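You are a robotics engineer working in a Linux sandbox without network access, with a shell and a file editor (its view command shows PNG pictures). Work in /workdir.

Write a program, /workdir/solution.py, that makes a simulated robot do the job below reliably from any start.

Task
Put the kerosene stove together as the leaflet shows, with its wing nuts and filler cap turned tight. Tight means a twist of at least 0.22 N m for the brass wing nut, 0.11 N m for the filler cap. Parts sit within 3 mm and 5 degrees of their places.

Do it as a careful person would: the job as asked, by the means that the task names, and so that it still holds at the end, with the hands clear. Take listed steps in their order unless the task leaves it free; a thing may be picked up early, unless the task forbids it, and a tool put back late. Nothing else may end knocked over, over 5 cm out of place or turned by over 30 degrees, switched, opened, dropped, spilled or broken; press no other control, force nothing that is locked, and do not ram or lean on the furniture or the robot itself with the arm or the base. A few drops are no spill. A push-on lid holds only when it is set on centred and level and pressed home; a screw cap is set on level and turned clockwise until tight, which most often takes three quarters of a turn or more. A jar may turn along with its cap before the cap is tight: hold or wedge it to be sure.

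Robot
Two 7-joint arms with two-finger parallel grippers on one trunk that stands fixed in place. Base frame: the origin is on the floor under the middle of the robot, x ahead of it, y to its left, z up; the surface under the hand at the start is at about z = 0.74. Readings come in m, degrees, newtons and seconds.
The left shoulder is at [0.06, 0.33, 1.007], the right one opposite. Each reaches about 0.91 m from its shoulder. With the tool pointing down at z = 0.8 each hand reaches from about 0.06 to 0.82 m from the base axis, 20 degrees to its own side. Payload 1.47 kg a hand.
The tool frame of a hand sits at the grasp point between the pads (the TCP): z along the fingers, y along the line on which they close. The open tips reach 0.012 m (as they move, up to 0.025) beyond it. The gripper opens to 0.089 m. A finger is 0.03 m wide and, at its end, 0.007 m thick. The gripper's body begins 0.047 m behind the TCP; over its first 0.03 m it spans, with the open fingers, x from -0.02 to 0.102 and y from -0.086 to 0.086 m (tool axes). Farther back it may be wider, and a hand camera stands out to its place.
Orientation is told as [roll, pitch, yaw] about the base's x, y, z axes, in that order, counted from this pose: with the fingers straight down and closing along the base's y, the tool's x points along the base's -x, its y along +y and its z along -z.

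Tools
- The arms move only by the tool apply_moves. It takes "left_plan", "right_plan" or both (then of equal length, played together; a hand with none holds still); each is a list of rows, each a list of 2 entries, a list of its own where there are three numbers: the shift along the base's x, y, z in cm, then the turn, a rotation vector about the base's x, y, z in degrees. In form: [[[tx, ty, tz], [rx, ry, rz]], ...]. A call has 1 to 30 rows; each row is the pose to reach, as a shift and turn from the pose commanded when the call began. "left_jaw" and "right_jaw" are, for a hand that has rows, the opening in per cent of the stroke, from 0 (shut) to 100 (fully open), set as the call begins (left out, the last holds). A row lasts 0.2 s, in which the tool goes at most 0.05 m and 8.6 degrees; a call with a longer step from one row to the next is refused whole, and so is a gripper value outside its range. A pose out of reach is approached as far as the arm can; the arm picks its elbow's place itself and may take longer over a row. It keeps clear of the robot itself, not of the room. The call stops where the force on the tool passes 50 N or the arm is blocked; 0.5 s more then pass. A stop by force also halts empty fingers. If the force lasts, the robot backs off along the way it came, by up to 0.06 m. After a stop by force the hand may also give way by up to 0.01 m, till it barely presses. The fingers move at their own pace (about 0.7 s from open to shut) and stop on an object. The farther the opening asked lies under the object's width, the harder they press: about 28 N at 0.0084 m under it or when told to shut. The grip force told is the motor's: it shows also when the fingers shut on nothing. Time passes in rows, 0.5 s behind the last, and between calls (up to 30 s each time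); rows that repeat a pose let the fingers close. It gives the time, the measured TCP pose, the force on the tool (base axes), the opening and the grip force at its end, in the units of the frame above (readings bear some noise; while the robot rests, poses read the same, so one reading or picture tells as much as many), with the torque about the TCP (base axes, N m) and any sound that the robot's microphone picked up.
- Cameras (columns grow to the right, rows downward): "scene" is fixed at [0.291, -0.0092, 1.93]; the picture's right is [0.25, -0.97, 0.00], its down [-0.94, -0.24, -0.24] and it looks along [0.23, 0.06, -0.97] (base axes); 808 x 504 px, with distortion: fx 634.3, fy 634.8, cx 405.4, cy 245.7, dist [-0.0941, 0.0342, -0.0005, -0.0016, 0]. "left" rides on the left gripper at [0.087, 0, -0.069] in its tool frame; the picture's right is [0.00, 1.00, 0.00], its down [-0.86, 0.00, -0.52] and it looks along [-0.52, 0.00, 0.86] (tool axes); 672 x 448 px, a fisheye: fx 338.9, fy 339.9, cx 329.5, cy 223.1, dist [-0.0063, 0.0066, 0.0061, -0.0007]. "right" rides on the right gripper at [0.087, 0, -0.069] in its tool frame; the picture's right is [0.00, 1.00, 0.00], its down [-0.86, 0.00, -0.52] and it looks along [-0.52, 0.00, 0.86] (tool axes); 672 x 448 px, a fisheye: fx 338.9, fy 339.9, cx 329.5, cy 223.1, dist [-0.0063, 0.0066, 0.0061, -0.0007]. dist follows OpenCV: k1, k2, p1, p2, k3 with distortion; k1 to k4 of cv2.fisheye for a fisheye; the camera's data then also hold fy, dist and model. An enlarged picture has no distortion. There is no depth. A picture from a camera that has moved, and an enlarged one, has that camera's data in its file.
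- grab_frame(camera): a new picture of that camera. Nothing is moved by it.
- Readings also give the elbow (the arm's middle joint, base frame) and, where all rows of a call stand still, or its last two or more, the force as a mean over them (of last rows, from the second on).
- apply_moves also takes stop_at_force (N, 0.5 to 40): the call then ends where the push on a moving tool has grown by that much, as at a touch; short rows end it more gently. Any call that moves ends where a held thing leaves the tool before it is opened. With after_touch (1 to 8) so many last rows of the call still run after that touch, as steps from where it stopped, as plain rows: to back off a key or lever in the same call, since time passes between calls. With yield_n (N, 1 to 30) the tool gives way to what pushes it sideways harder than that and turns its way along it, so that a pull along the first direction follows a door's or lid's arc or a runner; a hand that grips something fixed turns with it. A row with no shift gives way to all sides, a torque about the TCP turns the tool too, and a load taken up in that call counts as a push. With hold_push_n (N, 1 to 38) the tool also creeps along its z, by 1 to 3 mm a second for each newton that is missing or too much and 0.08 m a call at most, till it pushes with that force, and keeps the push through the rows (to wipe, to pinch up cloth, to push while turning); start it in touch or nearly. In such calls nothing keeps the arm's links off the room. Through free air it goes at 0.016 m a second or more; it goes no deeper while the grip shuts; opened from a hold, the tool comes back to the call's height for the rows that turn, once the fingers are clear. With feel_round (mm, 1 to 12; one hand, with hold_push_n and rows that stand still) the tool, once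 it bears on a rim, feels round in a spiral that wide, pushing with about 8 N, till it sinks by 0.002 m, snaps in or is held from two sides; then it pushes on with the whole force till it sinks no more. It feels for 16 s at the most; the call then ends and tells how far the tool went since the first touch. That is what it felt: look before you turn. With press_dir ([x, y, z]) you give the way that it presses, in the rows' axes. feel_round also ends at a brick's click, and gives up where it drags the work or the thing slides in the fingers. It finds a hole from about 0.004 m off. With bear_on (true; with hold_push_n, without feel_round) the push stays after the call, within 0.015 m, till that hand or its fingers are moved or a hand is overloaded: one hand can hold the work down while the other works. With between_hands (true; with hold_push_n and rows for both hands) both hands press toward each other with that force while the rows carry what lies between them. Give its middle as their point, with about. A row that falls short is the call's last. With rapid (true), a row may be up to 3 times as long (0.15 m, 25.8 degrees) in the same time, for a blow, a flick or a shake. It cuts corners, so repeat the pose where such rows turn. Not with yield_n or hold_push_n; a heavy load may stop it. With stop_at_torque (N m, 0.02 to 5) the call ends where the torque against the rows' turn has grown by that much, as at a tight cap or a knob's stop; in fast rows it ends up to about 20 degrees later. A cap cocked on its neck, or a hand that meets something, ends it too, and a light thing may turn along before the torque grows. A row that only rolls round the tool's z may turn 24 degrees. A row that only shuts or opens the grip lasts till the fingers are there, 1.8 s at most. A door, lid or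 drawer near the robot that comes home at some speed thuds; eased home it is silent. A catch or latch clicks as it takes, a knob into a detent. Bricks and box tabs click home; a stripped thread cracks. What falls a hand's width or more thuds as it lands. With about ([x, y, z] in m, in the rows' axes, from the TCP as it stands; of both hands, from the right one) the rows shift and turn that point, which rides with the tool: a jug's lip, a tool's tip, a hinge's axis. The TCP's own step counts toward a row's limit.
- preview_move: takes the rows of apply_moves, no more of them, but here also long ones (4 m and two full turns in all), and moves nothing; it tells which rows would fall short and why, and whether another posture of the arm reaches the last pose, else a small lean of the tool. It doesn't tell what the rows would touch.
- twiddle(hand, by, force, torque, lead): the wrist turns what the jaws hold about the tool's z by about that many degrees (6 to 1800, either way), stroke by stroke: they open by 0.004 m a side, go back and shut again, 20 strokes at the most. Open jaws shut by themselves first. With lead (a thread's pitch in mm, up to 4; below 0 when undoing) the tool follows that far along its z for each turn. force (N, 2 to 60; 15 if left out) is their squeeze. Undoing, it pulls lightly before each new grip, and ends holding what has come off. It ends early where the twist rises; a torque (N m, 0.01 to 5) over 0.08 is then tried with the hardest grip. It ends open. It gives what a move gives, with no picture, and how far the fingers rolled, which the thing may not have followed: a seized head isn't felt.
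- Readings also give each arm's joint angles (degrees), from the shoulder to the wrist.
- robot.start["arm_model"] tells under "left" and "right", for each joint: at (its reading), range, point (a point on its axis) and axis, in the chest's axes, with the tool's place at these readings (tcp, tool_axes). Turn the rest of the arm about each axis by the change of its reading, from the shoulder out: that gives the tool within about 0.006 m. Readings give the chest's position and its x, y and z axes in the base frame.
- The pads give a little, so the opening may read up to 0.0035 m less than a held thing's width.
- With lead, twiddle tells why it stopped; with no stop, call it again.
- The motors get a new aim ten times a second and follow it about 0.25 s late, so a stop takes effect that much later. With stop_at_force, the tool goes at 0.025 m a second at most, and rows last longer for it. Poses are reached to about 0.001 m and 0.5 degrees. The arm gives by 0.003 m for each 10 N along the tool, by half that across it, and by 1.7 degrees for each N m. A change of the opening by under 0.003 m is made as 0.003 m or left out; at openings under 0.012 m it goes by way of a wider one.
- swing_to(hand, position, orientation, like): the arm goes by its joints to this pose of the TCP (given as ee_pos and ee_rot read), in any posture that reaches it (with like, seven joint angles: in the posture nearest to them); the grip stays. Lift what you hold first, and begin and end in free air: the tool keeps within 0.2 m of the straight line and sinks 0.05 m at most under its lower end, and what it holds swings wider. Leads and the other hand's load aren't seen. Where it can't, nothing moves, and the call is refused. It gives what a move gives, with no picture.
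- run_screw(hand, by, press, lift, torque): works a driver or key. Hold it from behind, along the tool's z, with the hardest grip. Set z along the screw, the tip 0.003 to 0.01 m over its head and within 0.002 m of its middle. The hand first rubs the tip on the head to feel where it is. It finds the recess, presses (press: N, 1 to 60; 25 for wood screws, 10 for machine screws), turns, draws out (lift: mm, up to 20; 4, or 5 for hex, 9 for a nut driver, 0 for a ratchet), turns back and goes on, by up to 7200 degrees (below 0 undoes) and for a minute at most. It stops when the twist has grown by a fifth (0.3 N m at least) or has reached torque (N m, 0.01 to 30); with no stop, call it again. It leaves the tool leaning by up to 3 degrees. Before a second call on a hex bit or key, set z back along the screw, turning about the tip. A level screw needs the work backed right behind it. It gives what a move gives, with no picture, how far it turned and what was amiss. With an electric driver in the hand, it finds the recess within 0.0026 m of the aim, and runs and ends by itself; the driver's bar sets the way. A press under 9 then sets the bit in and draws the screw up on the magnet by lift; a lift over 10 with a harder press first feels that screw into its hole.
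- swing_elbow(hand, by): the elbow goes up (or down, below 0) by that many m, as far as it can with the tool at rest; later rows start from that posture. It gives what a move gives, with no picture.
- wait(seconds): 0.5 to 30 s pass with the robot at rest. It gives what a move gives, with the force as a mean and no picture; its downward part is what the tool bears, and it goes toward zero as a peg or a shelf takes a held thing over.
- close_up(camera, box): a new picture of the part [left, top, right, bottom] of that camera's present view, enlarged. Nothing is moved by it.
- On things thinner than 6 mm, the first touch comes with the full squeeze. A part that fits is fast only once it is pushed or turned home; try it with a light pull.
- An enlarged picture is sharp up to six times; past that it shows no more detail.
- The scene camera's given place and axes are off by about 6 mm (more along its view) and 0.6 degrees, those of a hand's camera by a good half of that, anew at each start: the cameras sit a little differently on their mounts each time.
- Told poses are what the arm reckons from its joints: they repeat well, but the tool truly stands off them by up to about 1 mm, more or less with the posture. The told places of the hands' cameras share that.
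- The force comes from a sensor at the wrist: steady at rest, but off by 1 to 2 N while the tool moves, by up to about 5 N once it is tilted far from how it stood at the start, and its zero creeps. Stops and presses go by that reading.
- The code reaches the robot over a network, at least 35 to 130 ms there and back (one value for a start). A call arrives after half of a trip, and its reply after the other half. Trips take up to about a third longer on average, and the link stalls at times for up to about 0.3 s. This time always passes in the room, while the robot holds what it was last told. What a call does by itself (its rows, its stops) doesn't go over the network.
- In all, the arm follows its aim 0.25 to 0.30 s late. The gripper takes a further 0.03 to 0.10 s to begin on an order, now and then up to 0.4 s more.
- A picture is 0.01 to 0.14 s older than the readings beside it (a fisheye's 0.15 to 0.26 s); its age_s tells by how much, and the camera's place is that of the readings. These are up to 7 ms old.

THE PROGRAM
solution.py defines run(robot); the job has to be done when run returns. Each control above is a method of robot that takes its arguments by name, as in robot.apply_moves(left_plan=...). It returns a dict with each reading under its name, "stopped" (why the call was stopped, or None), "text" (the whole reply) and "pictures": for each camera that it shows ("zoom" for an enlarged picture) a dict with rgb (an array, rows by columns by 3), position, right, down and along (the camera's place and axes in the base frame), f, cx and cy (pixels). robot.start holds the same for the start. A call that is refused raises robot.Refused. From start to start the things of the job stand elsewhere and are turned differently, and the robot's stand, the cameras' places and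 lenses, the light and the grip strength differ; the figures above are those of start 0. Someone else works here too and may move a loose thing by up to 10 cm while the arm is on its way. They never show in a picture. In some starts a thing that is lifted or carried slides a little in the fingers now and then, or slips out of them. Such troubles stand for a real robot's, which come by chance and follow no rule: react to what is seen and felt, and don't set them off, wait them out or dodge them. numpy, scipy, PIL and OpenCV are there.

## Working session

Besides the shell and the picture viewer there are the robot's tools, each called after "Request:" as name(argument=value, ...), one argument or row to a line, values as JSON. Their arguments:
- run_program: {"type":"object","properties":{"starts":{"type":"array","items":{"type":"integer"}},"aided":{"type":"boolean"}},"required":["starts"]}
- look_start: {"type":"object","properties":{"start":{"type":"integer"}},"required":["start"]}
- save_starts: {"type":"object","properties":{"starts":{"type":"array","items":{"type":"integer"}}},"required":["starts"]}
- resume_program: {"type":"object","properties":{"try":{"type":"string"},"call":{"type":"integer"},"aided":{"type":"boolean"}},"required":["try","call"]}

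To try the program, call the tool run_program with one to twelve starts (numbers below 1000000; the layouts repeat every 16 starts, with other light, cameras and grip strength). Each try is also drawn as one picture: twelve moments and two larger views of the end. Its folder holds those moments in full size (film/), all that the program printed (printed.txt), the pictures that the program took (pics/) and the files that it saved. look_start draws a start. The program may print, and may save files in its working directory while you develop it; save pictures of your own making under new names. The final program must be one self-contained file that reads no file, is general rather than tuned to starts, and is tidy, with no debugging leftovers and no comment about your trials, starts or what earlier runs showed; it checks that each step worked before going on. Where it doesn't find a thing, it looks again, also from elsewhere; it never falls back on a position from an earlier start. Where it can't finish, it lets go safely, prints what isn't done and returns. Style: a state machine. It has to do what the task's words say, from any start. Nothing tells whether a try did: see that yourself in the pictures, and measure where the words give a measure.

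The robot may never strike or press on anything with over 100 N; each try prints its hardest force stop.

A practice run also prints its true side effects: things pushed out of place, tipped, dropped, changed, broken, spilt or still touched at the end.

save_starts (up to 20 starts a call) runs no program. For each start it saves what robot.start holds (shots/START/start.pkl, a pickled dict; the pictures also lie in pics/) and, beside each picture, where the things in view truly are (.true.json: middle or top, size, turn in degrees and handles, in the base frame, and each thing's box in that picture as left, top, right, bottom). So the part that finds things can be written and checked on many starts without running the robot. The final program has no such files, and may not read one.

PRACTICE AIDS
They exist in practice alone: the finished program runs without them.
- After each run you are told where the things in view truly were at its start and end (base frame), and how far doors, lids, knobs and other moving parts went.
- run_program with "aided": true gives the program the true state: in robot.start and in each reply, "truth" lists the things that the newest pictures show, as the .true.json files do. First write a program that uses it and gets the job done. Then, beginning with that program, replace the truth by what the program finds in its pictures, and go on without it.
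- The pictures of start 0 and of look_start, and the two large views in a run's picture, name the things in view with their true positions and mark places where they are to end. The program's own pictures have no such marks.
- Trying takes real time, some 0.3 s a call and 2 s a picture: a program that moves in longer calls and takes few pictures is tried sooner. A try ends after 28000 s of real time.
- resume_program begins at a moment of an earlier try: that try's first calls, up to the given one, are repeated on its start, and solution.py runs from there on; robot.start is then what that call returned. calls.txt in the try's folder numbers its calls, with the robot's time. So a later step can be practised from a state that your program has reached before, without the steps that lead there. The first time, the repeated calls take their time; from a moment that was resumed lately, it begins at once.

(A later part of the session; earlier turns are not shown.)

```bash
cd /workdir; cat src/c_vision.py
```

```text
# ------------------------------------------------------------------------------------------------ vision

class View:
    """A picture, with the pose of its camera and of the hand that carries it."""

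    def __init__(self, picture, hand, mount, white):
        axes = np.array([picture["right"], picture["down"], picture["along"]]).T
        self.told = frame(picture["position"])
        self.told[:3, :3] = Rotation.from_matrix(axes).as_matrix()
        self.pose = self.told @ mount
        self.hand, self.white = hand, white
        self.focal = np.array([picture["f"], picture.get("fy", picture["f"])])
        self.centre = np.array([picture["cx"], picture["cy"]])
        self.fisheye = np.array(picture["dist"]) if picture.get("model") == "fisheye" else None
        self.rgb = picture["rgb"]
        self.size = np.array(self.rgb.shape[1::-1])
        self.tones = cv2.GaussianBlur(np.sqrt(self.rgb.astype(np.float32) / 255), (0, 0), 0.8)

    @property
    def eye(self):
        return self.pose[:3, 3]

    def open_field(self):
        """1 where the picture shows the room, 0 where the hand or the lens's rim is in the way."""
        field = (cv2.blur(self.rgb.max(2), (5, 5)) > 3).astype(np.uint8)
        for solid in self.hand.shape.solids:
            pixels = self.project(carry(self.hand.pose, solid.skin(0.02)))
            cv2.fillConvexPoly(field, cv2.convexHull(np.clip(pixels, -3000, 3000).astype(np.int32)), 0)
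        return cv2.erode(field, np.ones((9, 9), np.uint8), borderValue=0).astype(np.float32)

    def pixels(self, seen):
        """Where points given in the camera's frame lie in the picture."""
        if self.fisheye is None:
            return seen[..., :2] / np.maximum(seen[..., 2:], 1e-6) * self.focal + self.centre
        aside = np.maximum(length(seen[..., :2]), 1e-12)
        angle = np.arctan2(aside, seen[..., 2])
        angle = angle * np.polyval([*self.fisheye[::-1], 1], np.minimum(angle, 1.3) ** 2)
        return seen[..., :2] * (angle / aside)[..., None] * self.focal + self.centre

    def project(self, points):
        return self.pixels((points - self.eye) @ self.pose[:3, :3])

    def inside(self, pixels, border=2):
        return ((pixels > border) & (pixels < self.size - 1 - border)).all(-1)

    @staticmethod
    def sample(image, pixels):
        return cv2.remap(image, pixels.astype(np.float32), None, cv2.INTER_LINEAR)

    def visible_edges(self, thing, others):
        """The thing's edge points and tangents, in its own frame, that nothing hides from this camera."""
        eye = carry(inverse(thing.pose), self.eye[None])[0]
        edges = np.vstack([thing.shape.edges] + [flank.outline(eye) for flank in thing.shape.flanks])
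        points = carry(thing.pose, edges[:, :3])
        return edges[self.inside(self.project(points)) & ~hidden(points, self.eye, (thing, self.hand, *others))]

    def contrast(self, poses, edges):
        """For each of the poses, how much more the picture changes across the edges than along them."""
        pixels = self.project(carry(poses, edges[:, :3]))
        along = unit(self.project(carry(poses, edges[:, :3] + 0.1 * MM * edges[:, 3:])) - pixels)
        reach = max(1.2, 0.8 * MM * self.focal[0] / length(poses[0, :3, 3] - self.eye))
        across, lengthwise = (length(self.sample(self.tones, pixels + way) - self.sample(self.tones, pixels - way))
                              for way in (reach * along[..., ::-1] * (1, -1), reach * along))
        return (self.sample(self.open_field, pixels) * (np.minimum(across, 0.25) - np.minimum(lengthwise, 0.25))).mean(1)

    def trace(self, placed, edges, reach):
        """Looks across each edge point, up to reach to either side, for the picture's own edge."""
        seen = carry(placed, edges[:, :3])
        pixels = self.pixels(seen)
        along = unit(self.pixels(carry(placed, edges[:, :3] + 0.1 * MM * edges[:, 3:])) - pixels)
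        normals = along[:, ::-1] * (1, -1)
        scale = self.focal[0] / np.median(length(seen))
        wide = max(2.0, reach * scale)
        steps = np.arange(-math.ceil(wide) - 1.5, math.ceil(wide) + 1.6, 0.5)
        lines = pixels[:, None] + steps[:, None] * normals[:, None]
        profile = sum(self.sample(self.tones, lines + aside * along[:, None]) for aside in (-1.5, 0, 1.5)) / 3
        contrast, steps = length(profile[:, 4:] - profile[:, :-4]), steps[2:-2]
        before, here, after = contrast[:, :-2], contrast[:, 1:-1], contrast[:, 2:]
        peaks = np.where((here > before) & (here >= after), np.sqrt(here), 0)
        best = np.arange(len(edges)), np.argmax(peaks * np.exp(-(steps[1:-1] / wide) ** 2), 1)
        bend = np.minimum(before[best] - 2 * here[best] + after[best], -1e-6)
        offsets = steps[1:-1][best[1]] + 0.25 * (before[best] - after[best]) / bend
        found = (peaks[best] ** 2 > 0.025) & self.inside(pixels, wide + 3)
        return pixels + offsets[:, None] * normals, normals, found, scale


@dataclass
class Match:
    """How well a fitted model lies on the picture: the share and number of its edge points that do, of those shown."""
    share: float
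    count: int
    shown: int


def solve(thing, views, others, place, spread, reaches, guides=None):
    """Fits parameters so that the thing's edges fall on those of the views.

    place(x) gives the thing's pose in each camera's frame, spread how far each parameter may be from zero,
    reaches how far from the model an edge is looked for in each round. The first round looks at the guides, if given.
    """
    spread = np.array(spread, float)
    x = np.zeros(len(spread))
    match = Match(0.0, 0, 0)
    for reach in reaches:
        traced, total = [], 0
        for index, (view, placed) in enumerate(zip(views, guides or place(x * spread))):
            edges = view.visible_edges(thing.at(view.pose @ placed), others)
            if len(edges):
                pixels, normals, found, scale = view.trace(placed, edges, reach)
                noise = max(0.5, 0.15 * MM * scale)
                traced.append((index, edges[found, :3], pixels[found], normals[found] / noise))
                total += len(edges)

        def misfit(trial):
            poses = place(trial * spread)
            return np.concatenate([np.zeros(0)] + [dot(views[index].pixels(carry(poses[index], points)) - pixels, normals)
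                                                   for index, points, pixels, normals in traced])

        errors, guides = misfit(x), None
        slopes = np.stack([(misfit(x + 0.01 * axis) - errors) / 0.01 for axis in np.eye(len(x))], 1)
        change = np.zeros(len(x))
        for tolerance in np.geomspace(np.percentile(np.r_[np.abs(errors), 0], 75) + 4 * reach / MM, 1.0, 7):
            weights = 0.25 / (1 + ((errors + slopes @ change) / tolerance) ** 2) ** 1.5
            change = -np.linalg.solve(slopes.T * weights @ slopes + np.eye(len(x)), slopes.T * weights @ errors + x)
        x += change
        count = int((np.abs(misfit(x)) < 2).sum())
        match = Match(count / max(total, 1), count, total)
    return x * spread, match


SEEN, CLEAR = 0.4, 0.7
ON_TABLE = (10 * MM, 10 * MM, 0.1 * MM, 0.05, 0.05, 10)
FINE = np.array([2, 1.2, 0.7, 0.5]) * MM
COARSE = np.r_[4 * MM, 3 * MM, FINE]


def fit(thing, views, others=(), spread=ON_TABLE, about=None, reaches=FINE):
    """The thing's pose as the views show it, free by spread along and about the axes of the frame about.

    The model's size is a little free too, so that a small error in it isn't taken for a change of distance.
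    """
    about = frame(thing.position) if about is None else about
    rest = inverse(about) @ thing.pose
    cameras = [inverse(view.pose) @ about for view in views]
    middle = frame(thing.shape.middle)

    def place(x):
        pose = twist(x[:6]) @ rest @ middle @ np.diag([1 + x[6]] * 3 + [1]) @ inverse(middle)
        return [camera @ pose for camera in cameras]

    x, match = solve(thing, views, others, place, [*spread, 0.3 * MM / thing.shape.reach], reaches)
    pose = about @ twist(x[:6]) @ rest
    if not thing.shape.period:
        pose = pose @ frame(yaw=-bearing((inverse(thing.pose) @ pose)[:3, 0]))
    return pose, match


def best_fit(thing, poses, *arguments):
    """The best of the fits that begin at each of the poses."""
    return max((fit(thing.at(pose), *arguments) for pose in poses), key=lambda fitted: fitted[1].share * fitted[1].count)


def best_shift(thing, view, others, half):
    """The thing, shifted along the table by up to half either way, to where its edges lie on the most contrast."""
    edges = view.visible_edges(thing, others)
    if not len(edges):
        return thing
    steps = span(-half, half, 1.3 * MM)
    poses = frame(np.array(list(itertools.product(steps, steps, [0])))) @ thing.pose
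    return thing.at(poses[np.argmax(view.contrast(poses, edges[::1 + len(edges) // 400]))])


def fit_mount(thing, views, others, mount):
    """The way a hand's camera sits on its mount, from views of one thing from several sides."""
    about = frame(thing.position)
    rest = inverse(about) @ thing.pose

    def place(x):
        pose, seat = about @ twist(x[:6]) @ rest, mount @ twist(x[6:12])
        return [inverse(view.told @ seat @ twist(play)) @ pose for view, play in zip(views, x[12:].reshape(-1, 6))]

    spread = [10 * MM, 10 * MM, 0.3 * MM, 0.03, 0.03, 5] + [3 * MM, 3 * MM, 6 * MM] + [0.5] * 3
    spread += ([0.2 * MM] * 3 + [0.03] * 3) * len(views)
    guides = [inverse(view.pose) @ fit(best_shift(thing, view, others, 0.02), [view], others,
                                       (5 * MM, 5 * MM, 8 * MM, 1, 1, 1.5), reaches=COARSE)[0] for view in views]
    x, match = solve(thing, views, others, place, spread, np.r_[MM, FINE], guides)
    return about @ twist(x[:6]) @ rest, mount @ twist(x[6:12]), match


def ramp(values, low, high):
    return np.clip((values - low) / (high - low), 0, 1)


COLOURS = {
    "green": lambda red, blue, light: ramp(-red, 0.1, 0.3),
    "red": lambda red, blue, light: ramp(red, 0.4, 0.65),
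    "brass": lambda red, blue, light: ramp(-blue, 0.12, 0.45) * ramp(-red, -0.5, -0.35),
    "wood": lambda red, blue, light: ramp(red, 0.04, 0.11) * ramp(-blue, 0.0, 0.08) * ramp(-red, -0.45, -0.35),
    "black": lambda red, blue, light: ramp(-light, 0.4, 0.9) * ramp(-np.abs(red), -0.3, -0.15),
    "table": lambda red, blue, light: (ramp(-np.abs(red), -0.17, -0.1) * ramp(-np.abs(blue), -0.16, -0.08)
                                       * ramp(light, -0.8, -0.55)),
}


@dataclass
class Looks:
    """How a part shows from above: round edges and a coloured band at one level (all in mm).

    The same colour just beyond the band counts against it, by the factor apart.
    """
    level: float
    circles: tuple = ()
    colour: str = None
    band: tuple = (0, 0)
    half_length: float = 0
    apart: float = 1


LOOKS = {
    "tank": Looks(98, (27, 41, 64)),
    "plate": Looks(7, (62, 120), "green", (66, 116)),
    "pan ring": Looks(10, (54, 72), "black", (56, 70)),
    "chimney": Looks(84, (57, 60)),
    "wide sleeve": Looks(78, (43, 46)),
    "narrow sleeve": Looks(68, (23, 26)),
    "spreader": Looks(9, (28,), "brass", (0, 26)),
    "rack": Looks(28, (), "wood", (0, 23), half_length=97),
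    "cap": Looks(17, (15,), "red", (0, 14)),
    "dipstick": Looks(8, (), "red", (0, 7), apart=2.5),
    "nut": Looks(9, (), "brass", (0, 8)),
}
CELL = 2 * MM


def table_colour(views):
    """The colour that one camera gives to the bare table."""
    points = np.array(list(itertools.product(span(0.3, 0.8, 0.01), span(-0.45, 0.45, 0.01), [TABLE])))
    colours = np.vstack([view.sample(view.rgb, pixels[view.inside(pixels)][None])[0]
                         for view in views for pixels in [view.project(points)]]) + 4.0
    ratio = colours[:, 1] / colours[:, 0]
    plain = colours[(ratio > 0.72) & (ratio < 1.15)]
    return np.median(plain[plain[:, 1] > np.percentile(plain[:, 1], 35)], 0)


def coloured(rgb, white, colour):
    """How much each pixel has the colour, from 0 to 1, judged against the table's."""
    red, green, blue = np.moveaxis(np.log((rgb + np.float32(4)) / white.astype(np.float32)), -1, 0)
    return COLOURS[colour](red - green, blue - green, green)


def from_above(views, window, level):
    """For each view, the window of a level plane as it shows from straight above, and the weight of each cell."""
    cells = np.stack(np.meshgrid(*(np.arange(low, high, CELL) for low, high in zip(*window)), [TABLE + level],
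                                 indexing="ij"), -1)[:, :, 0].astype(np.float32)
    for view in views:
        pixels = view.project(cells)
        weight = view.sample(view.open_field, pixels) * (view.focal[0] / length(cells - view.eye) ** 2) ** 2
        if weight.any():
            shrink = max(0.3, 0.4 * CELL * view.focal[0] / (view.eye[2] - TABLE - level))
            yield view, view.sample(cv2.GaussianBlur(view.rgb, (0, 0), shrink), pixels), weight.astype(np.float32)


def votes(looks, views, window):
    """How much each cell of the window looks like the part's middle, and the best turn of a long part there."""
    sums, total = 0, 1e-3
    for view, rgb, weight in from_above(views, window, looks.level * MM):
        tones = np.sqrt(rgb / np.float32(255))
        down, right = (cv2.Sobel(tones, -1, dx, 1 - dx) / 8 for dx in (0, 1))
        strength = dot(down, down) + dot(right, right) + 0.02 ** 2
        layers = [(dot(down, down) - dot(right, right)) / strength, 2 * dot(down, right) / strength,
                  coloured(rgb, view.white, looks.colour) if looks.colour else 0 * weight]
        sums, total = sums + np.array(layers) * weight, total + weight
    if np.isscalar(sums):
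        return np.zeros((1, 1)), np.zeros((1, 1))
    layers = (sums / total).astype(np.float32)
    extent = int((max([*looks.circles, looks.band[1]]) + looks.half_length + 16) * MM / CELL)
    x, y = np.mgrid[-extent:extent + 1, -extent:extent + 1] * CELL / MM

    def spread(layer, kernel):
        return cv2.filter2D(layer, -1, kernel.astype(np.float32), borderType=cv2.BORDER_CONSTANT)

    parts, turns = [], np.zeros(layers[0].shape)
    if looks.circles:
        rings = sum(np.exp(-((np.hypot(x, y) - radius) / 1.5) ** 2) for radius in looks.circles)
        angle = 2 * np.arctan2(y, x)
        parts.append(spread(layers[0], rings * np.cos(angle) / rings.sum())
                     + spread(layers[1], rings * np.sin(angle) / rings.sum()))
    if looks.colour:
        yaws, scores = np.arange(0, 180 if looks.half_length else 1, 4), []
        for cos, sin in (polar(1, yaw) for yaw in yaws):
            radius = np.hypot(np.maximum(np.abs(x * cos + y * sin) - looks.half_length, 0), y * cos - x * sin)
            band = (radius >= looks.band[0]) & (radius <= looks.band[1])
            rim = (radius > looks.band[1] + 5) & (radius < looks.band[1] + 14)
            scores.append(spread(layers[2], band / band.sum() - looks.apart * rim / rim.sum()))
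        parts.append(np.max(scores, 0))
        turns = yaws[np.argmax(scores, 0)]
    return np.prod(np.maximum(parts, 0), 0) ** (1 / len(parts)), turns


def resting(kind):
    """The pose of a part that lies on the table, relative to the spot under the middle that it is found by."""
    return LYING_DIPSTICK if kind == "dipstick" else np.eye(4)


def best_turn(thing, spot, views, others, yaws):
    """The turn about the spot at which the thing's edges lie on the most contrast, and it lies in no other thing."""
    rest = inverse(spot) @ thing.pose
    above = carry(inverse(thing.pose), thing.position[None] + (0, 0, 9))[0]
    edges = np.vstack([thing.shape.edges] + [flank.outline(above) for flank in thing.shape.flanks])
    poses = spot @ frame(yaw=yaws) @ rest
    skins = carry(poses, thing.shape.skin[::len(thing.shape.skin) // 50])
    score = -sum(1.0 * (other.distance(skins, 0.0).min(1) < -3 * MM) for other in others)
    return poses[np.argmax(score + sum(view.contrast(poses, edges) for view in views))]


def clearest(views, point, others, count=3):
    """The views that show the point best."""
    def sharpness(view):
        pixel = view.project(point[None])
        shown = (view.inside(pixel, 15)[0] and view.sample(view.open_field, pixel[None])[0, 0] > 0.5
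                 and not hidden(point[None], view.eye, others)[0])
        return shown * view.focal[0] * (view.eye[2] - point[2]) / length(view.eye - point) ** 2
    return sorted((view for view in views if sharpness(view) > 0), key=sharpness, reverse=True)[:count]


def search(kind, views, others, window, count=1):
    """The likeliest things of a kind that stand or lie within the window, best first, each with its score."""
    looks, shape = LOOKS[kind], SHAPES[kind]
    border = int((shape.radius + 0.015) / CELL)
    window = np.array(window) + np.array([[-1], [1]]) * border * CELL
    scores, turns = votes(looks, views, window)
    scores[:border] = scores[-border:] = scores[:, :border] = scores[:, -border:] = 0
    found = []
    for _ in range(count + 6):
        cell = np.unravel_index(np.argmax(scores), scores.shape)
        vote = float(scores[cell])
        if vote < 0.06 or (len(found) >= count and vote < 0.6 * found[count - 1][0]):
            break
        cv2.circle(scores, (int(cell[1]), int(cell[0])), int(max(0.022, 0.6 * shape.radius) / CELL), 0, -1)
        spot = frame((*(window[0] + CELL * np.array(cell)), TABLE), yaw=turns[cell])
        thing = Thing(kind, shape, spot @ resting(kind))
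        near = [other for other in others if length(other.position - thing.position) < 0.45]
        chosen = clearest(views, spot[:3, 3] + (0, 0, looks.level * MM), near)
        if not chosen or any(other.distance(spot[None, :3, 3] + (0, 0, 2 * MM))[0] < 2 * MM for other in near):
            continue
        if (shape.period or lean(thing.pose) > 45) and not looks.half_length:
            thing.pose = best_turn(thing, spot, chosen, near, np.arange(0, shape.period or 360, 1.5))
        reaches = np.r_[np.clip(shape.radius / 15, 2 * MM, 8 * MM), 3 * MM, FINE]
        thing.pose, match = fit_on_table(thing, chosen, near, reaches)
        if any(other.distance(thing.skin).min() < -4 * MM for other in near):
            continue
        found = sorted(found + [(vote * math.sqrt(match.share), thing)], key=lambda entry: -entry[0])
    return found[:count]


def fit_on_table(thing, views, others, reaches=FINE):
    """The pose of a thing that rests on the table."""
    if thing.kind == "rack":
        poses = [thing.pose @ frame((x * MM, 0, 0)) for x in (0, -5, 5, -10, 10)]
        return best_fit(thing, poses, views, others, ON_TABLE, None, reaches)
    if thing.kind != "dipstick":
        return fit(thing, views, others, reaches=reaches)
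    head = frame(carry(thing.pose, np.array([[0, 0, 42.25 * MM]]))[0], yaw=bearing(thing.pose[:3, 2]))
    return fit(thing, views, others, (5 * MM, 5 * MM, 0.2 * MM, 0.01, 1.5, 10), head, reaches)


def find_near(thing, views, others):
    """The pose of a thing that rests on the table within some millimetres of where it is thought to be."""
    fits = [fit_on_table(thing, views, others, COARSE)]
    about = frame(thing.middle)
    for heading, yaw in itertools.product(range(0, 360, 90), (-8, 8)):
        if fits[-1][1].share < CLEAR:
            start = about @ frame((*polar(4 * MM, heading + 5 * yaw), 0), yaw=yaw) @ inverse(about) @ thing.pose
            fits.append(fit_on_table(thing.at(start), views, others, COARSE))
    return max(fits, key=lambda fitted: fitted[1].share)


def search_stove(stove, parts, view, others):
    """The pose of a stove that was moved, found by the highest of its parts that are round about its middle."""
    landmark = max((part for part in parts if part.shape.radius > 0.04), key=lambda part: part.top[2])
    looks = replace(LOOKS[landmark.kind], level=LOOKS[landmark.kind].level + (landmark.position[2] - TABLE) / MM)
    window = np.array(around(stove.position, 0.27))
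    scores = votes(looks, [view], window)[0]
    spot = window[0] + CELL * np.array(np.unravel_index(np.argmax(scores), scores.shape))
    poses = frame((*spot, TABLE), yaw=bearing(stove.pose[:3, 0]) + np.arange(-30, 31, 5))
    return best_fit(stove, poses, [view], others, ON_TABLE, frame((*spot, TABLE)), COARSE)


def wicks_in(rack, views, others):
    """The wicks that stand in the rack, whose holes lie toward one of its ends."""
    def stocked(yaw):
        wicks = [Thing("wick", SHAPES["wick"], rack.pose @ frame(yaw=yaw) @ frame(np.array(hole) * MM))
                 for hole in RACK_HOLES]
        spread = (MM, MM, 0.1 * MM, 0.1, 0.1, 0.1)
        fits = [fit(wick, clearest(views, wick.middle + (0, 0, 0.02), others), others, spread) for wick in wicks]
        return [(wick, match.share) for wick, (_, match) in zip(wicks, fits) if match.share >= SEEN]
    return [wick for wick, _ in max(stocked(0), stocked(180), key=lambda stock: sum(share for _, share in stock))]
```

```bash
cd /workdir; cat src/d_arm.py src/e_bench.py
```

```text
# -------------------------------------------------------------------------------------------------- arms

STROKE = 0.089
CAMERA = frame((0.087, 0, -0.069), pitch=-31.17) @ frame(yaw=90)


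def straight(start, end, step=0.04, turn=8.0):
    """Poses along the straight way from one pose to another."""
    shift, rotation = step_between(start, end)
    count = max(1, math.ceil(length(shift) / step), math.ceil(length(rotation) / turn))
    poses = np.array([twist(np.r_[0, 0, 0, rotation * (index + 1) / count]) @ start for index in range(count)])
    poses[:, :3, 3] = start[:3, 3] + shift * np.arange(1, count + 1)[:, None] / count
    return poses


class Link:
    """The robot and its newest readings."""

    def __init__(self, robot):
        self.robot, self.readings = robot, dict(robot.start)

    def call(self, control, **arguments):
        try:
            reply = getattr(self.robot, control)(**arguments)
        except self.robot.Refused as refusal:
            raise Trouble(f"{control} was refused: {refusal}") from None
        self.readings.update(reply)
        return reply


@dataclass
class Load:
    """What a hand holds, with its pose in the tool frame."""
    thing: Thing
    pose: np.ndarray
    grip: Grip


class Arm:
    """One arm with its gripper and camera."""

    UPPER, FOREARM, HAND = (0.293, 0.0525), (0.3425, 0.0775), (0.247, 0.076)

    def __init__(self, link, side):
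        self.link, self.side = link, side
        self.outward = 1 if side == "left" else -1
        self.shoulder = np.array([0.06, 0.33 * self.outward, 1.007])
        self.aim = self.pose
        self.mount = np.eye(4)
        self.white = None
        self.lens = View(link.readings["pictures"][side], None, self.mount, None)
        self.load = None

    def reading(self, name):
        return np.array(self.link.readings[f"{self.side}_{name}"], float)

    @property
    def pose(self):
        return tool_pose(self.reading("ee_pos"), *self.reading("ee_rot"))

    @property
    def opening(self):
        return float(self.reading("width"))

    @property
    def yaw(self):
        return tool_angles(self.aim)[2]

    @property
    def holding(self):
        return self.load is not None and abs(self.opening - self.load.grip.width) < 4.5 * MM

    def joints(self, poses):
        """The joint angles that give the poses with the elbow straight up, and how much room they leave."""
        across, along = poses[..., :3, 0], poses[..., :3, 2]
        hub = poses[..., :3, 3] - self.HAND[0] * along - self.shoulder
        upper, lower = math.hypot(*self.UPPER), math.hypot(*self.FOREARM)
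        kinks = math.atan2(*self.UPPER[::-1]), math.atan2(*self.FOREARM[::-1])
        forearm = unit(hub * (1, 1, 0))
        for _ in range(10):
            offset = unit(forearm - dot(forearm, along)[..., None] * along)
            wrist = hub - self.HAND[1] * offset
            reach, heading = length(wrist), np.arctan2(wrist[..., 1], wrist[..., 0])
            elbow = np.arccos(np.clip((upper ** 2 + lower ** 2 - reach ** 2) / (2 * upper * lower), -1, 1)) - sum(kinks)
            lift = (np.arctan2(length(wrist[..., :2]), wrist[..., 2]) - kinks[0]
                    - np.arccos(np.clip((upper ** 2 + reach ** 2 - lower ** 2) / (2 * upper * reach), -1, 1)))
            slope = lift + np.pi - elbow
            forearm = np.stack([np.sin(slope) * np.cos(heading), np.sin(slope) * np.sin(heading), np.cos(slope)], -1)
        normal = np.stack([-np.sin(heading), np.cos(heading), 0 * heading], -1)
        hinge = unit(np.cross(forearm, along))
        roll = np.arctan2(dot(np.cross(normal, hinge), forearm), dot(normal, hinge))
        bend = np.arccos(np.clip(dot(forearm, along), -1, 1))
        spin = np.arctan2(dot(np.cross(offset, across), along), dot(offset, across))
        angles = np.degrees(np.stack([heading, lift, 0 * lift, np.pi - elbow, roll, bend, spin], -1))
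        room = np.min([(upper + lower - 0.006 - reach) * 400, (length(wrist[..., :2]) - 0.12) * 400,
                       174 - angles[..., 3], angles[..., 5] - 12, 110 - np.abs(angles[..., 4]),
                       152 - np.abs(angles[..., 6]), 110 - np.abs(angles[..., 0])], 0)
        return angles * np.where(np.arange(7) % 2, 1, -self.outward), room

    def room(self, poses):
        """Roughly how many degrees the tightest joint has to spare at each pose; below zero it is out of reach."""
        return self.joints(poses)[1]

    def within_reach(self, pose, room):
        """The pose, drawn in toward the shoulder or pushed out from it until the joints have that much room."""
        outward = unit((pose[:3, 3] - self.shoulder) * (1, 1, 0))
        poses = frame(np.array(sorted(span(-0.2, 0.12, 0.005), key=abs))[:, None] * outward) @ pose
        return poses[np.argmax(self.room(poses) >= room)]

    def swept(self, waypoints, step=0.04, turn=8.0):
        """Poses along the way through the waypoints, going round the shoulder and never past the wrist's stop."""
        offset, angles = waypoints[:, :3, 3] - self.shoulder, tool_angles(waypoints)
        spin = wrap(angles[:, 2] - bearing(offset) - 180)
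        knots = np.column_stack([bearing(offset), length(offset[:, :2]), offset[:, 2], angles[:, :2], spin])
        shares = np.linspace(0, len(knots) - 1, 60 * len(knots) - 59)
        for _ in range(2):
            heading, radius, height, roll, pitch, spin = (np.interp(shares, range(len(knots)), k) for k in knots.T)
            offset = np.column_stack([radius * np.cos(np.radians(heading)), radius * np.sin(np.radians(heading)), height])
            poses = tool_pose(self.shoulder + offset, roll, pitch, spin + heading + 180)
            shifts, turns = step_between(poses[:-1], poses[1:])
            rows = np.r_[0, np.cumsum(np.maximum(length(shifts) / step, length(turns) / turn) + 1e-9)]
            shares = np.interp(np.linspace(0, rows[-1], math.ceil(rows[-1]) + 1), rows, shares)
        return poses[1:]

    def follow(self, poses, opening=None, **options):
        """Goes through the poses, one a row; tells why the robot stopped on the way, if it did."""
        poses = np.reshape(poses, (-1, 4, 4))
        if opening is not None:
            options[f"{self.side}_jaw"] = float(np.clip(100 * opening / STROKE, 0, 100))
        while len(poses):
            shifts, turns = step_between(self.aim, poses[:30])
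            for index in range(1, len(turns)):
                if length(turns[index] - turns[index - 1]) > 180:
                    turns[index] *= 1 - 360 / length(turns[index])
            count = max(1, int(np.argmax(np.r_[length(turns), 360] > 200)))
            rows = [[(100 * shift).tolist(), turn.tolist()] for shift, turn in zip(shifts[:count], turns[:count])]
            stopped = self.link.call("apply_moves", **{f"{self.side}_plan": rows}, **options)["stopped"]
            self.aim, poses = poses[count - 1], poses[count:]
            if stopped or not self.is_at(self.aim):
                self.aim = self.pose
                return stopped or "it fell short"
        return None

    def is_at(self, pose):
        shift, turn = step_between(self.pose, pose)
        return length(shift) < 8 * MM and length(turn) < 5

    @property
    def twisted(self):
        """Whether the shoulder has wound itself up, so that its first joint may soon reach a stop."""
        return abs(self.reading("joint angles")[0] - self.joints(self.pose)[0][0]) > 80

    def go(self, pose, opening=None, step=0.04, **options):
        return self.follow(straight(self.aim, pose, step), opening, **options)

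    def touch(self, pose, force=4.0):
        """Goes slowly toward the pose; tells whether it met something on the way."""
        return bool(self.go(pose, step=5 * MM, stop_at_force=force))

    def set_jaws(self, opening):
        self.follow(self.aim, opening)

    def line_up(self, pose):
        if self.go(pose, step=0.015):
            raise Trouble(f"the {self.side} hand was stopped while lining up")

    def roll(self, pose, angle, pace, **options):
        """Takes up the pose, then turns the wrist clockwise by the angle, at most by pace in a row."""
        poses = pose @ frame(yaw=span(0, angle, pace))
        return self.follow([*straight(self.aim, pose), *poses[1:], poses[-1]], **options)

    def rise(self, height):
        """Goes straight up, by as much of the height as is within reach."""
        poses = straight(self.aim, shifted(self.aim, z=height), 0.02)
        poses = poses[:max(1, int(np.argmin(np.r_[self.room(poses), -np.inf] > min(0, self.room(self.aim) - 1))))]
        return self.follow([*poses, poses[-1]])

    def swing(self, pose):
        """Goes by the joints to a pose in free air, into the posture with the elbow up."""
        reply = self.link.call("swing_to", hand=self.side, position=pose[:3, 3].tolist(),
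                               orientation=tool_angles(pose).tolist(), like=self.joints(pose)[0].tolist())
        self.aim = self.pose if reply["stopped"] else pose
        if reply["stopped"]:
            raise Trouble(f"the {self.side} arm was stopped in a swing ({reply['stopped']})")

    @property
    def rest_pose(self):
        return self.round_shoulder(22, 0.31, 1.16)

    def round_shoulder(self, heading, radius, height, pitch=0.0):
        """A pose with the camera on the far side; the heading counts toward the arm's own side."""
        heading *= self.outward
        return tool_pose((*(self.shoulder[:2] + polar(radius, heading)), height), 0, pitch, heading + 180)

    def hand(self, pose=None, opening=None):
        shape = hand_shape(self.opening if opening is None else opening)
        return Thing("hand", shape, self.pose if pose is None else pose)

    def look(self, points=None):
        """A picture from the hand's camera: the whole view, or an enlarged one round the points."""
        if points is None:
            picture = self.link.call("grab_frame", camera=self.side)["pictures"][self.side]
            return View(picture, self.hand(), self.mount, self.white)
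        pixels, size = self.lens.pixels(carry(inverse(self.pose @ CAMERA @ self.mount), points)), self.lens.size
        low, high = np.clip(pixels.min(0) - 8, 0, size), np.clip(pixels.max(0) + 8, 0, size)
        half = np.clip((high - low).max() / 2, 45, size.min() / 2)
        middle = np.clip((low + high) / 2, half, size - half)
        box = [int(value) for value in (*(middle - half), *(middle + half))]
        picture = self.link.call("close_up", camera=self.side, box=box)["pictures"]["zoom"]
        return View(picture, self.hand(), self.mount, self.white)


# ------------------------------------------------------------------------------------ the table and paths

ROOMY = 0.03
LIFT = 0.095
HEADROOM = TABLE + 0.265


def footprint(*things):
    return cv2.convexHull(np.vstack([thing.skin for thing in things])[:, :2].astype(np.float32))[:, 0]


def outside(outline, point):
    """How far the point lies outside the outline; inside it is below zero."""
    return -cv2.pointPolygonTest(outline, (float(point[0]), float(point[1])), True)


def gap(one, other):
    return min(outside(outline, point) for outline, points in ((one, other), (other, one)) for point in points)


class Bench:
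    """What stands where, and the ways round it.

    The parts' common outline lies on the table, and neither the leaflet nor a wall stands within it.
    """

    def __init__(self, arms):
        self.arms = arms
        self.things = []
        self.holders = {}
        self.stake_out(np.float32([(0.1, -0.3), (0.7, -0.3), (0.7, 0.4), (0.1, 0.4)]))

    def stake_out(self, outline):
        """Notes the outline, and how far back and to the sides the hands may go."""
        xs, ys = np.linspace(outline, np.roll(outline, 1, 0), 30).reshape(-1, 2).T
        self.outline, self.across = outline, span(ys.min(), ys.max(), 0.02)
        self.back = np.where(np.abs(ys - self.across[:, None]) < 0.15, xs, 0).max(1) + 0.09
        self.sides = min(ys.min() - 0.22, -0.6), max(ys.max() + 0.22, 0.6)

    def all(self, kind):
        return [thing for thing in self.things if thing.kind == kind]

    @property
    def tank(self):
        return self.all("tank")[0]

    def others(self, *left_out):
        return [thing for thing in self.things if thing not in left_out]

    def contents(self, holder):
        return [part for part in self.holders if self.holders[part] is holder]

    def put(self, thing, pose):
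        """Notes a thing's pose; what sits in or on it goes along."""
        for part in self.contents(thing):
            part.pose = pose @ inverse(thing.pose) @ part.pose
        thing.pose = pose

    def loose(self, kind):
        return [thing for thing in self.all(kind) if self.holders.get(thing) is not self.tank]

    def forget(self, thing):
        for part in (*self.contents(thing), thing):
            self.things.remove(part)
            self.holders.pop(part, None)

    def clearance(self, poses, opening, obstacles, load=None):
        """How near the hand and its load come to anything at each pose; only the fingertips may near the table."""
        skin = hand_shape(opening).skin
        body = np.flatnonzero(skin[:, 2] < -0.015)
        if load:
            shape = load.thing.shape
            skin = np.vstack([skin, carry(load.pose, shape.skin[::max(1, len(shape.skin) // 600)])])
        points = carry(poses, skin)
        x, y, z = np.moveaxis(points, -1, 0).copy()
        nearest = np.maximum(np.interp(y, self.across, self.back) - x, z - HEADROOM).clip(max=ROOMY)
        nearest = np.minimum(nearest, np.minimum(y - self.sides[0], self.sides[1] - y))
        for thing in obstacles:
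            low, high = thing.extent(ROOMY)
            near = (z < high[2]) & (y > low[1]) & (y < high[1]) & (x > low[0]) & (x < high[0])
            if near.any():
                nearest[near] = np.minimum(nearest[near], thing.distance(points[near], ROOMY))
        return np.minimum(nearest.min(-1), z[:, body].min(-1) - TABLE - 8 * MM)

    def obstacles(self, arm):
        return self.others(arm.load and arm.load.thing) + [other.hand() for other in self.arms if other is not arm]

    @staticmethod
    def route(arm, ends, clearance):
        """The rows of a way from one end to the other, up, across and down, or None if none is free."""
        slack, tightest = clearance(ends), min(0, arm.room(ends).min() - 1)

        def ways():
            if length(ends[1, :2, 3] - ends[0, :2, 3]) < 0.05:
                yield ends
            for height, room in itertools.product(np.arange(ends[:, 2, 3].max(), 1.24, 0.035), (2, 15)):
                climbs = [[arm.within_reach(shifted(end, z=share * (height - end[2, 3])), share * room)
                           for share in (0.25, 0.5, 0.75, 1)] for end in ends]
                yield np.array([ends[0], *climbs[0], *climbs[1][::-1], ends[1]])

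        for way in ways():
            poses = arm.swept(way, 0.015, 6)
            allowed = [room + 0.2 * (length(shifts[:, :2]) + 2 * MM * length(turns))
                       for room, (shifts, turns) in zip(slack, (step_between(poses, end) for end in ends))]
            needed = np.minimum(np.min(allowed, 0), ROOMY) - 3 * MM
            if arm.room(poses).min() >= tightest and all(
                    (clearance(poses[part::4]) >= needed[part::4]).all() for part in range(min(4, len(poses)))):
                return arm.swept(way)
        return None

    def move(self, arm, goal, opening=None):
        """Takes the hand, and what it holds, to the goal, if need be by way of its rest pose."""
        widest, obstacles = max(arm.opening, opening or 0), self.obstacles(arm)
        for stops in ([arm.aim, goal], [arm.aim, arm.rest_pose, goal]):
            legs = [self.route(arm, np.array(ends), lambda poses: self.clearance(poses, widest, obstacles, arm.load))
                    for ends in zip(stops, stops[1:])]
            if all(leg is not None for leg in legs):
                stopped = arm.follow(np.vstack([*legs, goal[None]]), opening)
                if stopped:
                    raise Trouble(f"the {arm.side} hand was stopped on its way ({stopped})")
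                return
        raise Trouble(f"the {arm.side} hand has no free way")

    def park(self, arm):
        try:
            if not arm.is_at(arm.rest_pose):
                self.move(arm, arm.rest_pose)
        except Trouble:
            if not arm.twisted or arm.aim[2, 3] < HEADROOM + 0.1:
                raise
        if arm.twisted:
            arm.swing(arm.rest_pose)

    def travel(self, arm, goal, opening=None):
        """Moves one hand, with the other one out of the way."""
        for other in self.arms:
            if other is not arm or (arm.twisted and not arm.load):
                self.park(other)
        self.move(arm, goal, opening)

    def viewpoints(self, arm, point, distances):
        """Free poses from which the hand's camera faces the point, with the camera's lean from upright for each."""
        grid = np.array(list(itertools.product(range(0, 360, 20), (-15, 0, 15, 30, 45), (-25, 0, 25), distances)))
        poses = tool_pose((0, 0, 0), grid[:, 2], grid[:, 1], grid[:, 0])
        cameras = poses @ CAMERA
        poses[:, :3, 3] = point - grid[:, 3:] * cameras[:, :3, 2] - cameras[:, :3, 3]
        poses = poses[(arm.room(poses) > 8) & (poses[:, 2, 3] > TABLE + 0.14)]
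        if len(poses):
            poses = poses[self.clearance(poses, arm.opening, self.obstacles(arm)) >= ROOMY]
        return poses, np.degrees(np.arccos(-(poses @ CAMERA)[:, 2, 2]))
```

```bash
cd /workdir; cat src/f_planner.py
```

```text
# ---------------------------------------------------------------------------------------------- planning

POST_REACH = 0.665
SLID = ("tank", "rack")


@dataclass
class Errand:
    """A part's way to its seat or to another place on the table; the tank and the rack are slid there."""
    thing: Thing
    arm: Arm
    grip: Grip
    goal: np.ndarray
    seat: Seat
    effort: float

    def is_like(self, thing, arm, grip):
        return self.thing is thing and self.arm is arm and abs(self.grip.pose[2] - grip.pose[2]).max() < 1e-6


class Planner:
    """Chooses what to move next, with which hand and by which grip."""

    def __init__(self, bench):
        self.bench, self.arms = bench, bench.arms
        self.failures = []

    def effort(self, arm, poses, opening, lift, obstacles):
        """What speaks against each pose of the hand and the way straight up from it: infinite where it can't be."""
        room = np.minimum(arm.room(poses), arm.room(shifted(poses, z=lift)))
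        leans = np.degrees(np.arccos(np.clip(-poses[:, 2, 2], -1, 1)))
        efforts = np.where(room > 0, np.maximum(0, 25 - room) / 10 + np.maximum(0, leans - 35) / 4, np.inf)
        gaps = np.where(room > 0, ROOMY, 0)
        for height in (0, 0.025, 0.05, 0.08, 0.11, 0.14, 0.17, 0.2):
            free = gaps > MM
            if free.any():
                gaps[free] = np.minimum(gaps[free], self.bench.clearance(shifted(poses[free], z=height), opening, obstacles))
        return efforts + np.where(gaps > MM, np.maximum(0, 8 * MM - gaps) / (4 * MM), np.inf)

    def effort_in_sight(self, arm, poses, opening, lift, obstacles):
        """The effort, and more where the camera of the lifted hand can't see its fingertips or their place below."""
        lifted = shifted(poses, z=lift)
        tips = carry(np.array([poses, lifted]), np.array([(0, -6, 15), (0, 6, 15)]) * MM)
        eyes = np.broadcast_to((lifted @ CAMERA)[:, None, :3, 3], tips.shape)
        blind = hidden(tips.reshape(-1, 3), eyes.reshape(-1, 3), obstacles).reshape(tips.shape[:3]).mean((0, 2))
        return self.effort(arm, poses, opening, lift, obstacles) + 2.5 * blind

    def errand(self, thing, goals=(), seat=ON_THE_TABLE, obstacles=None):
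        """The easiest way to pick a thing up and to put it at one of the goals, if there are any; or None.

        With obstacles of its own the errand is only a supposed one, and its paths aren't checked.
        """
        grips, turns = GRIPS[thing.kind]
        supposed = obstacles is not None or not len(goals)
        if obstacles is None:
            obstacles = self.bench.others(thing, *self.bench.contents(thing))
        best = Errand(thing, None, None, None, seat, np.inf)
        for grip, arm in itertools.product(grips, self.arms):
            cost = grip.cost + sum(failed.is_like(thing, arm, grip) for failed in self.failures)
            if best.effort <= cost:
                continue
            holds = frame(yaw=np.array(turns)) @ grip.pose
            efforts = cost + self.effort_in_sight(arm, thing.pose @ holds, grip.opening, LIFT, obstacles)
            known, options = {}, []
            for index in np.argsort(efforts):
                if efforts[index] >= min([best.effort] + [option.effort + 0.5 for option in options]):
                    break
                there = [0.0]
                if len(goals):
                    poses = shifted(goals @ holds[index], z=seat.rest)
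                    keys = [tuple(np.round(pose, 4).flat) for pose in poses]
                    if any(key not in known for key in keys):
                        lift = seat.hover * MM - seat.rest
                        known.update(zip(keys, self.effort_in_sight(arm, poses, grip.release, lift, obstacles)))
                    there = [known[key] for key in keys]
                goal = goals[np.argmin(there)] if len(goals) else None
                options.append(Errand(thing, arm, grip.turned(turns[index]), goal, seat, efforts[index] + min(there)))
            options = sorted((option for option in options if option.effort < best.effort), key=lambda option: option.effort)
            best = next((option for option in options[:2] if supposed or self.has_paths(option, obstacles)), best)
        return best if best.arm else None

    def has_paths(self, errand, obstacles):
        arm, grip = errand.arm, errand.grip
        load = Load(errand.thing, inverse(grip.pose), grip)
        obstacles = obstacles + [other.hand(other.rest_pose, STROKE) for other in self.arms if other is not arm]
        above = shifted(errand.thing.pose @ grip.pose, z=LIFT)
        there = shifted(errand.goal @ grip.pose, z=errand.seat.hover * MM)
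        legs = [(arm.rest_pose, above, grip.opening, None)]
        if errand.thing.kind not in SLID:
            legs.append((above, there, grip.width, load))
        return all(self.bench.route(arm, np.array(ends), lambda poses: self.bench.clearance(poses, opening, obstacles, held))
                   is not None for *ends, opening, held in legs)

    def to_seat(self, thing, seat, obstacles=None):
        return self.errand(thing, self.bench.tank.pose @ seat.pose(np.array(seat.yaws)), seat, obstacles)

    def next_errand(self, seat):
        """The errand that fills the seat, or one that has to come before it."""
        first = self.fetch_tank_near() if not self.bench.contents(self.bench.tank) else None
        if seat.kind == "plate":
            first = self.clear_under_plate(seat)
        if first:
            return first
        parts = self.bench.loose(seat.kind)
        errands = filter(None, (self.to_seat(part, seat) for part in parts))
        errand = next(errands, None) if seat.kind == "wick" else min(errands, key=lambda e: e.effort, default=None)
        for part in parts:
            errand = errand or (self.relay(part, seat) if self.errand(part) else self.uncover(part))
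        if not errand:
            raise Trouble(f"no hand can bring the {seat.kind} to its place")
        return errand

    def spots(self, thing, kept_free=()):
        """Free places for the thing on the table, the best first."""
        outlines = [footprint(other) for other in self.bench.others(thing)] + list(kept_free)
        tank, radius, rated = self.bench.tank, thing.shape.reach, []
        for spot in itertools.product(span(0.24, 0.76, 0.02), span(-0.5, 0.6, 0.02), [TABLE]):
            if outside(self.bench.outline, spot) < -radius:
                room = min(length(spot - tank.position) - 0.17, *(outside(outline, spot) for outline in outlines)) - radius
                farthest = max(length(arm.shoulder[:2] - spot[:2]) for arm in self.arms)
                if room > 0.015:
                    rated.append((0.15 * farthest - min(room, 0.06), spot))
        chosen = []
        for _, spot in sorted(rated):
            if all(length(other - spot) > 0.06 for other in chosen):
                chosen.append(np.array(spot))
        return chosen[:16]

    def relay(self, thing, seat=None, kept_free=()):
        """An errand that puts the thing where it is easy to pick up again and, if given, to take to its seat."""
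        obstacles = self.bench.others(thing)
        for spot in self.spots(thing, kept_free):
            goals = frame(spot, yaw=np.arange(0, 360, 30)) @ resting(thing.kind)
            if not self.errand(thing, goals):
                continue
            onward = [self.to_seat(thing.at(goal), seat, obstacles) if seat else self.errand(thing.at(goal), obstacles=obstacles)
                      for goal in (goals if thing.shape.period or thing.kind == "dipstick" else goals[:1])]
            efforts = np.resize([errand.effort if errand else np.inf for errand in onward], len(goals))
            for tolerance in (0.5, 2, 5):
                usable = goals[efforts < efforts.min() + tolerance]
                errand = len(usable) and self.errand(thing, usable)
                if errand:
                    return errand
        return None

    def fetch_tank_near(self):
        """An errand toward having all three posts within reach of an upright hand, or None if they are."""
        tank = self.bench.tank
        posts = carry(tank.pose, np.c_[POSTS, [0] * 3] * MM)[:, :2]

        def farthest(shift):
            return np.min([length(posts + shift - arm.shoulder[:2]) for arm in self.arms], 0).max()

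        if farthest(0) < POST_REACH + 0.01:
            return None
        outlines = {thing: footprint(thing) for thing in self.bench.others(tank, *self.bench.holders)}
        base, options = footprint(tank), []
        for shift in np.array(list(itertools.product(span(-0.2, 0.04, 0.01), span(-0.16, 0.16, 0.01))), np.float32):
            if POST_REACH - 0.03 < farthest(shift) < POST_REACH and outside(self.bench.outline, tank.position[:2] + shift) < -0.055:
                swept = cv2.convexHull(np.vstack([base, base + shift]))[:, 0]
                blockers = [thing for thing, outline in outlines.items()
                            if gap(swept, outline) < 6 * MM or gap(base + shift, outline) < min(0.03, gap(base, outline))]
                options.append((length(shift) + sum(0.02 + 3 * thing.shape.reach for thing in blockers), shift, swept, blockers))
        for _, shift, swept, blockers in sorted(options, key=lambda option: option[0])[:12]:
            if not blockers:
                errand = self.errand(tank, shifted(tank.pose, *shift)[None])
            else:
                errand = blockers[0].kind != "rack" and self.relay(blockers[0], kept_free=[swept])
            if errand:
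                return errand
        raise Trouble("the tank is out of reach and can't be drawn nearer")

    def clear_under_plate(self, seat):
        """An errand that moves a nut or the pan ring from where the seated plate would bar the way to it, or None."""
        plate = Thing("plate", SHAPES["plate"], self.bench.tank.pose @ seat.pose())
        for part in self.bench.loose("nut") + self.bench.loose("pan ring"):
            now = self.errand(part)
            then = self.errand(part, obstacles=[plate, *self.bench.others(part, *self.bench.all("plate"))])
            if now and (not then or then.effort > now.effort + 1):
                errand = self.relay(part)
                if errand:
                    return errand
        return None

    def uncover(self, part):
        """An errand that moves a neighbour away from a part which no hand can get at, or None."""
        outline = footprint(part)
        neighbours = self.bench.others(part, self.bench.tank, *self.bench.holders)
        for blocker in sorted(neighbours, key=lambda thing: gap(footprint(thing), outline))[:3]:
            rest = self.bench.others(part, blocker, *self.bench.contents(blocker))
            if self.errand(part, obstacles=rest):
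                errand = self.nudge(blocker, part, rest) if blocker.kind == "rack" else self.relay(blocker, None, [outline])
                if errand:
                    return errand
        return None

    def nudge(self, rack, part, rest):
        """An errand that slides the rack a little, so that the part beside it can be picked up."""
        options = []
        for distance, heading in itertools.product((0.02, 0.035), range(0, 360, 45)):
            moved = rack.at(shifted(rack.pose, *polar(distance, bearing(rack.pose[:3, 0]) + heading)))
            on_table = outside(self.bench.outline, moved.position) < max(-0.025, outside(self.bench.outline, rack.position))
            if on_table and all(gap(footprint(rack, moved), footprint(thing)) > min(5 * MM, gap(footprint(rack), footprint(thing)) - MM)
                                for thing in (part, *rest)):
                afterwards, errand = self.errand(part, obstacles=[moved, *rest]), self.errand(rack, moved.pose[None])
                if afterwards and errand:
                    options.append((afterwards.effort + 20 * distance, errand))
        return min(options, key=lambda option: option[0], default=(0, None))[1]

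    def set_down(self, arm):
        """An errand that puts what the hand holds on a free place of the table, or None."""
        thing, obstacles = arm.load.thing, self.bench.others(arm.load.thing)
        for spot in self.spots(thing):
            goals = frame(spot, yaw=np.array(ANY_TURN)) @ resting(thing.kind)
            efforts = self.effort(arm, goals @ inverse(arm.load.pose), arm.load.grip.release, LIFT, obstacles)
            if efforts.min() < np.inf:
                return Errand(thing, arm, arm.load.grip, goals[np.argmin(efforts)], ON_THE_TABLE, efforts.min())
        return None

    def turning_room(self, thing, point, thread):
        """The hand that can turn farthest with its TCP at the point, with the highest and the lowest free yaw."""
        arcs = []
        for arm in self.arms:
            yaws = bearing(point - arm.shoulder) + 180 + np.arange(-145, 146, 5)
            efforts = self.effort(arm, tool_pose(point, yaw=yaws), thread.wide * MM, 0.02, self.bench.others(thing))
            for free, run in itertools.groupby(zip(yaws, efforts), lambda entry: entry[1] < 4):
                run = np.array(list(run))
                if free:
                    arcs.append((min(np.ptp(run[:, 0]), 250) - 10 * run[:, 1].mean(), arm, run[-1, 0], run[0, 0]))
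        _, arm, high, low = max(arcs, key=lambda arc: arc[0], default=(0, None, 0, 0))
        if high - low < (195 if thread.winged else 30):
            raise Trouble(f"no hand has room to turn the {thing.kind}")
        excess = max(0, high - low - 220) / 2
        return arm, high - excess, low + excess
```

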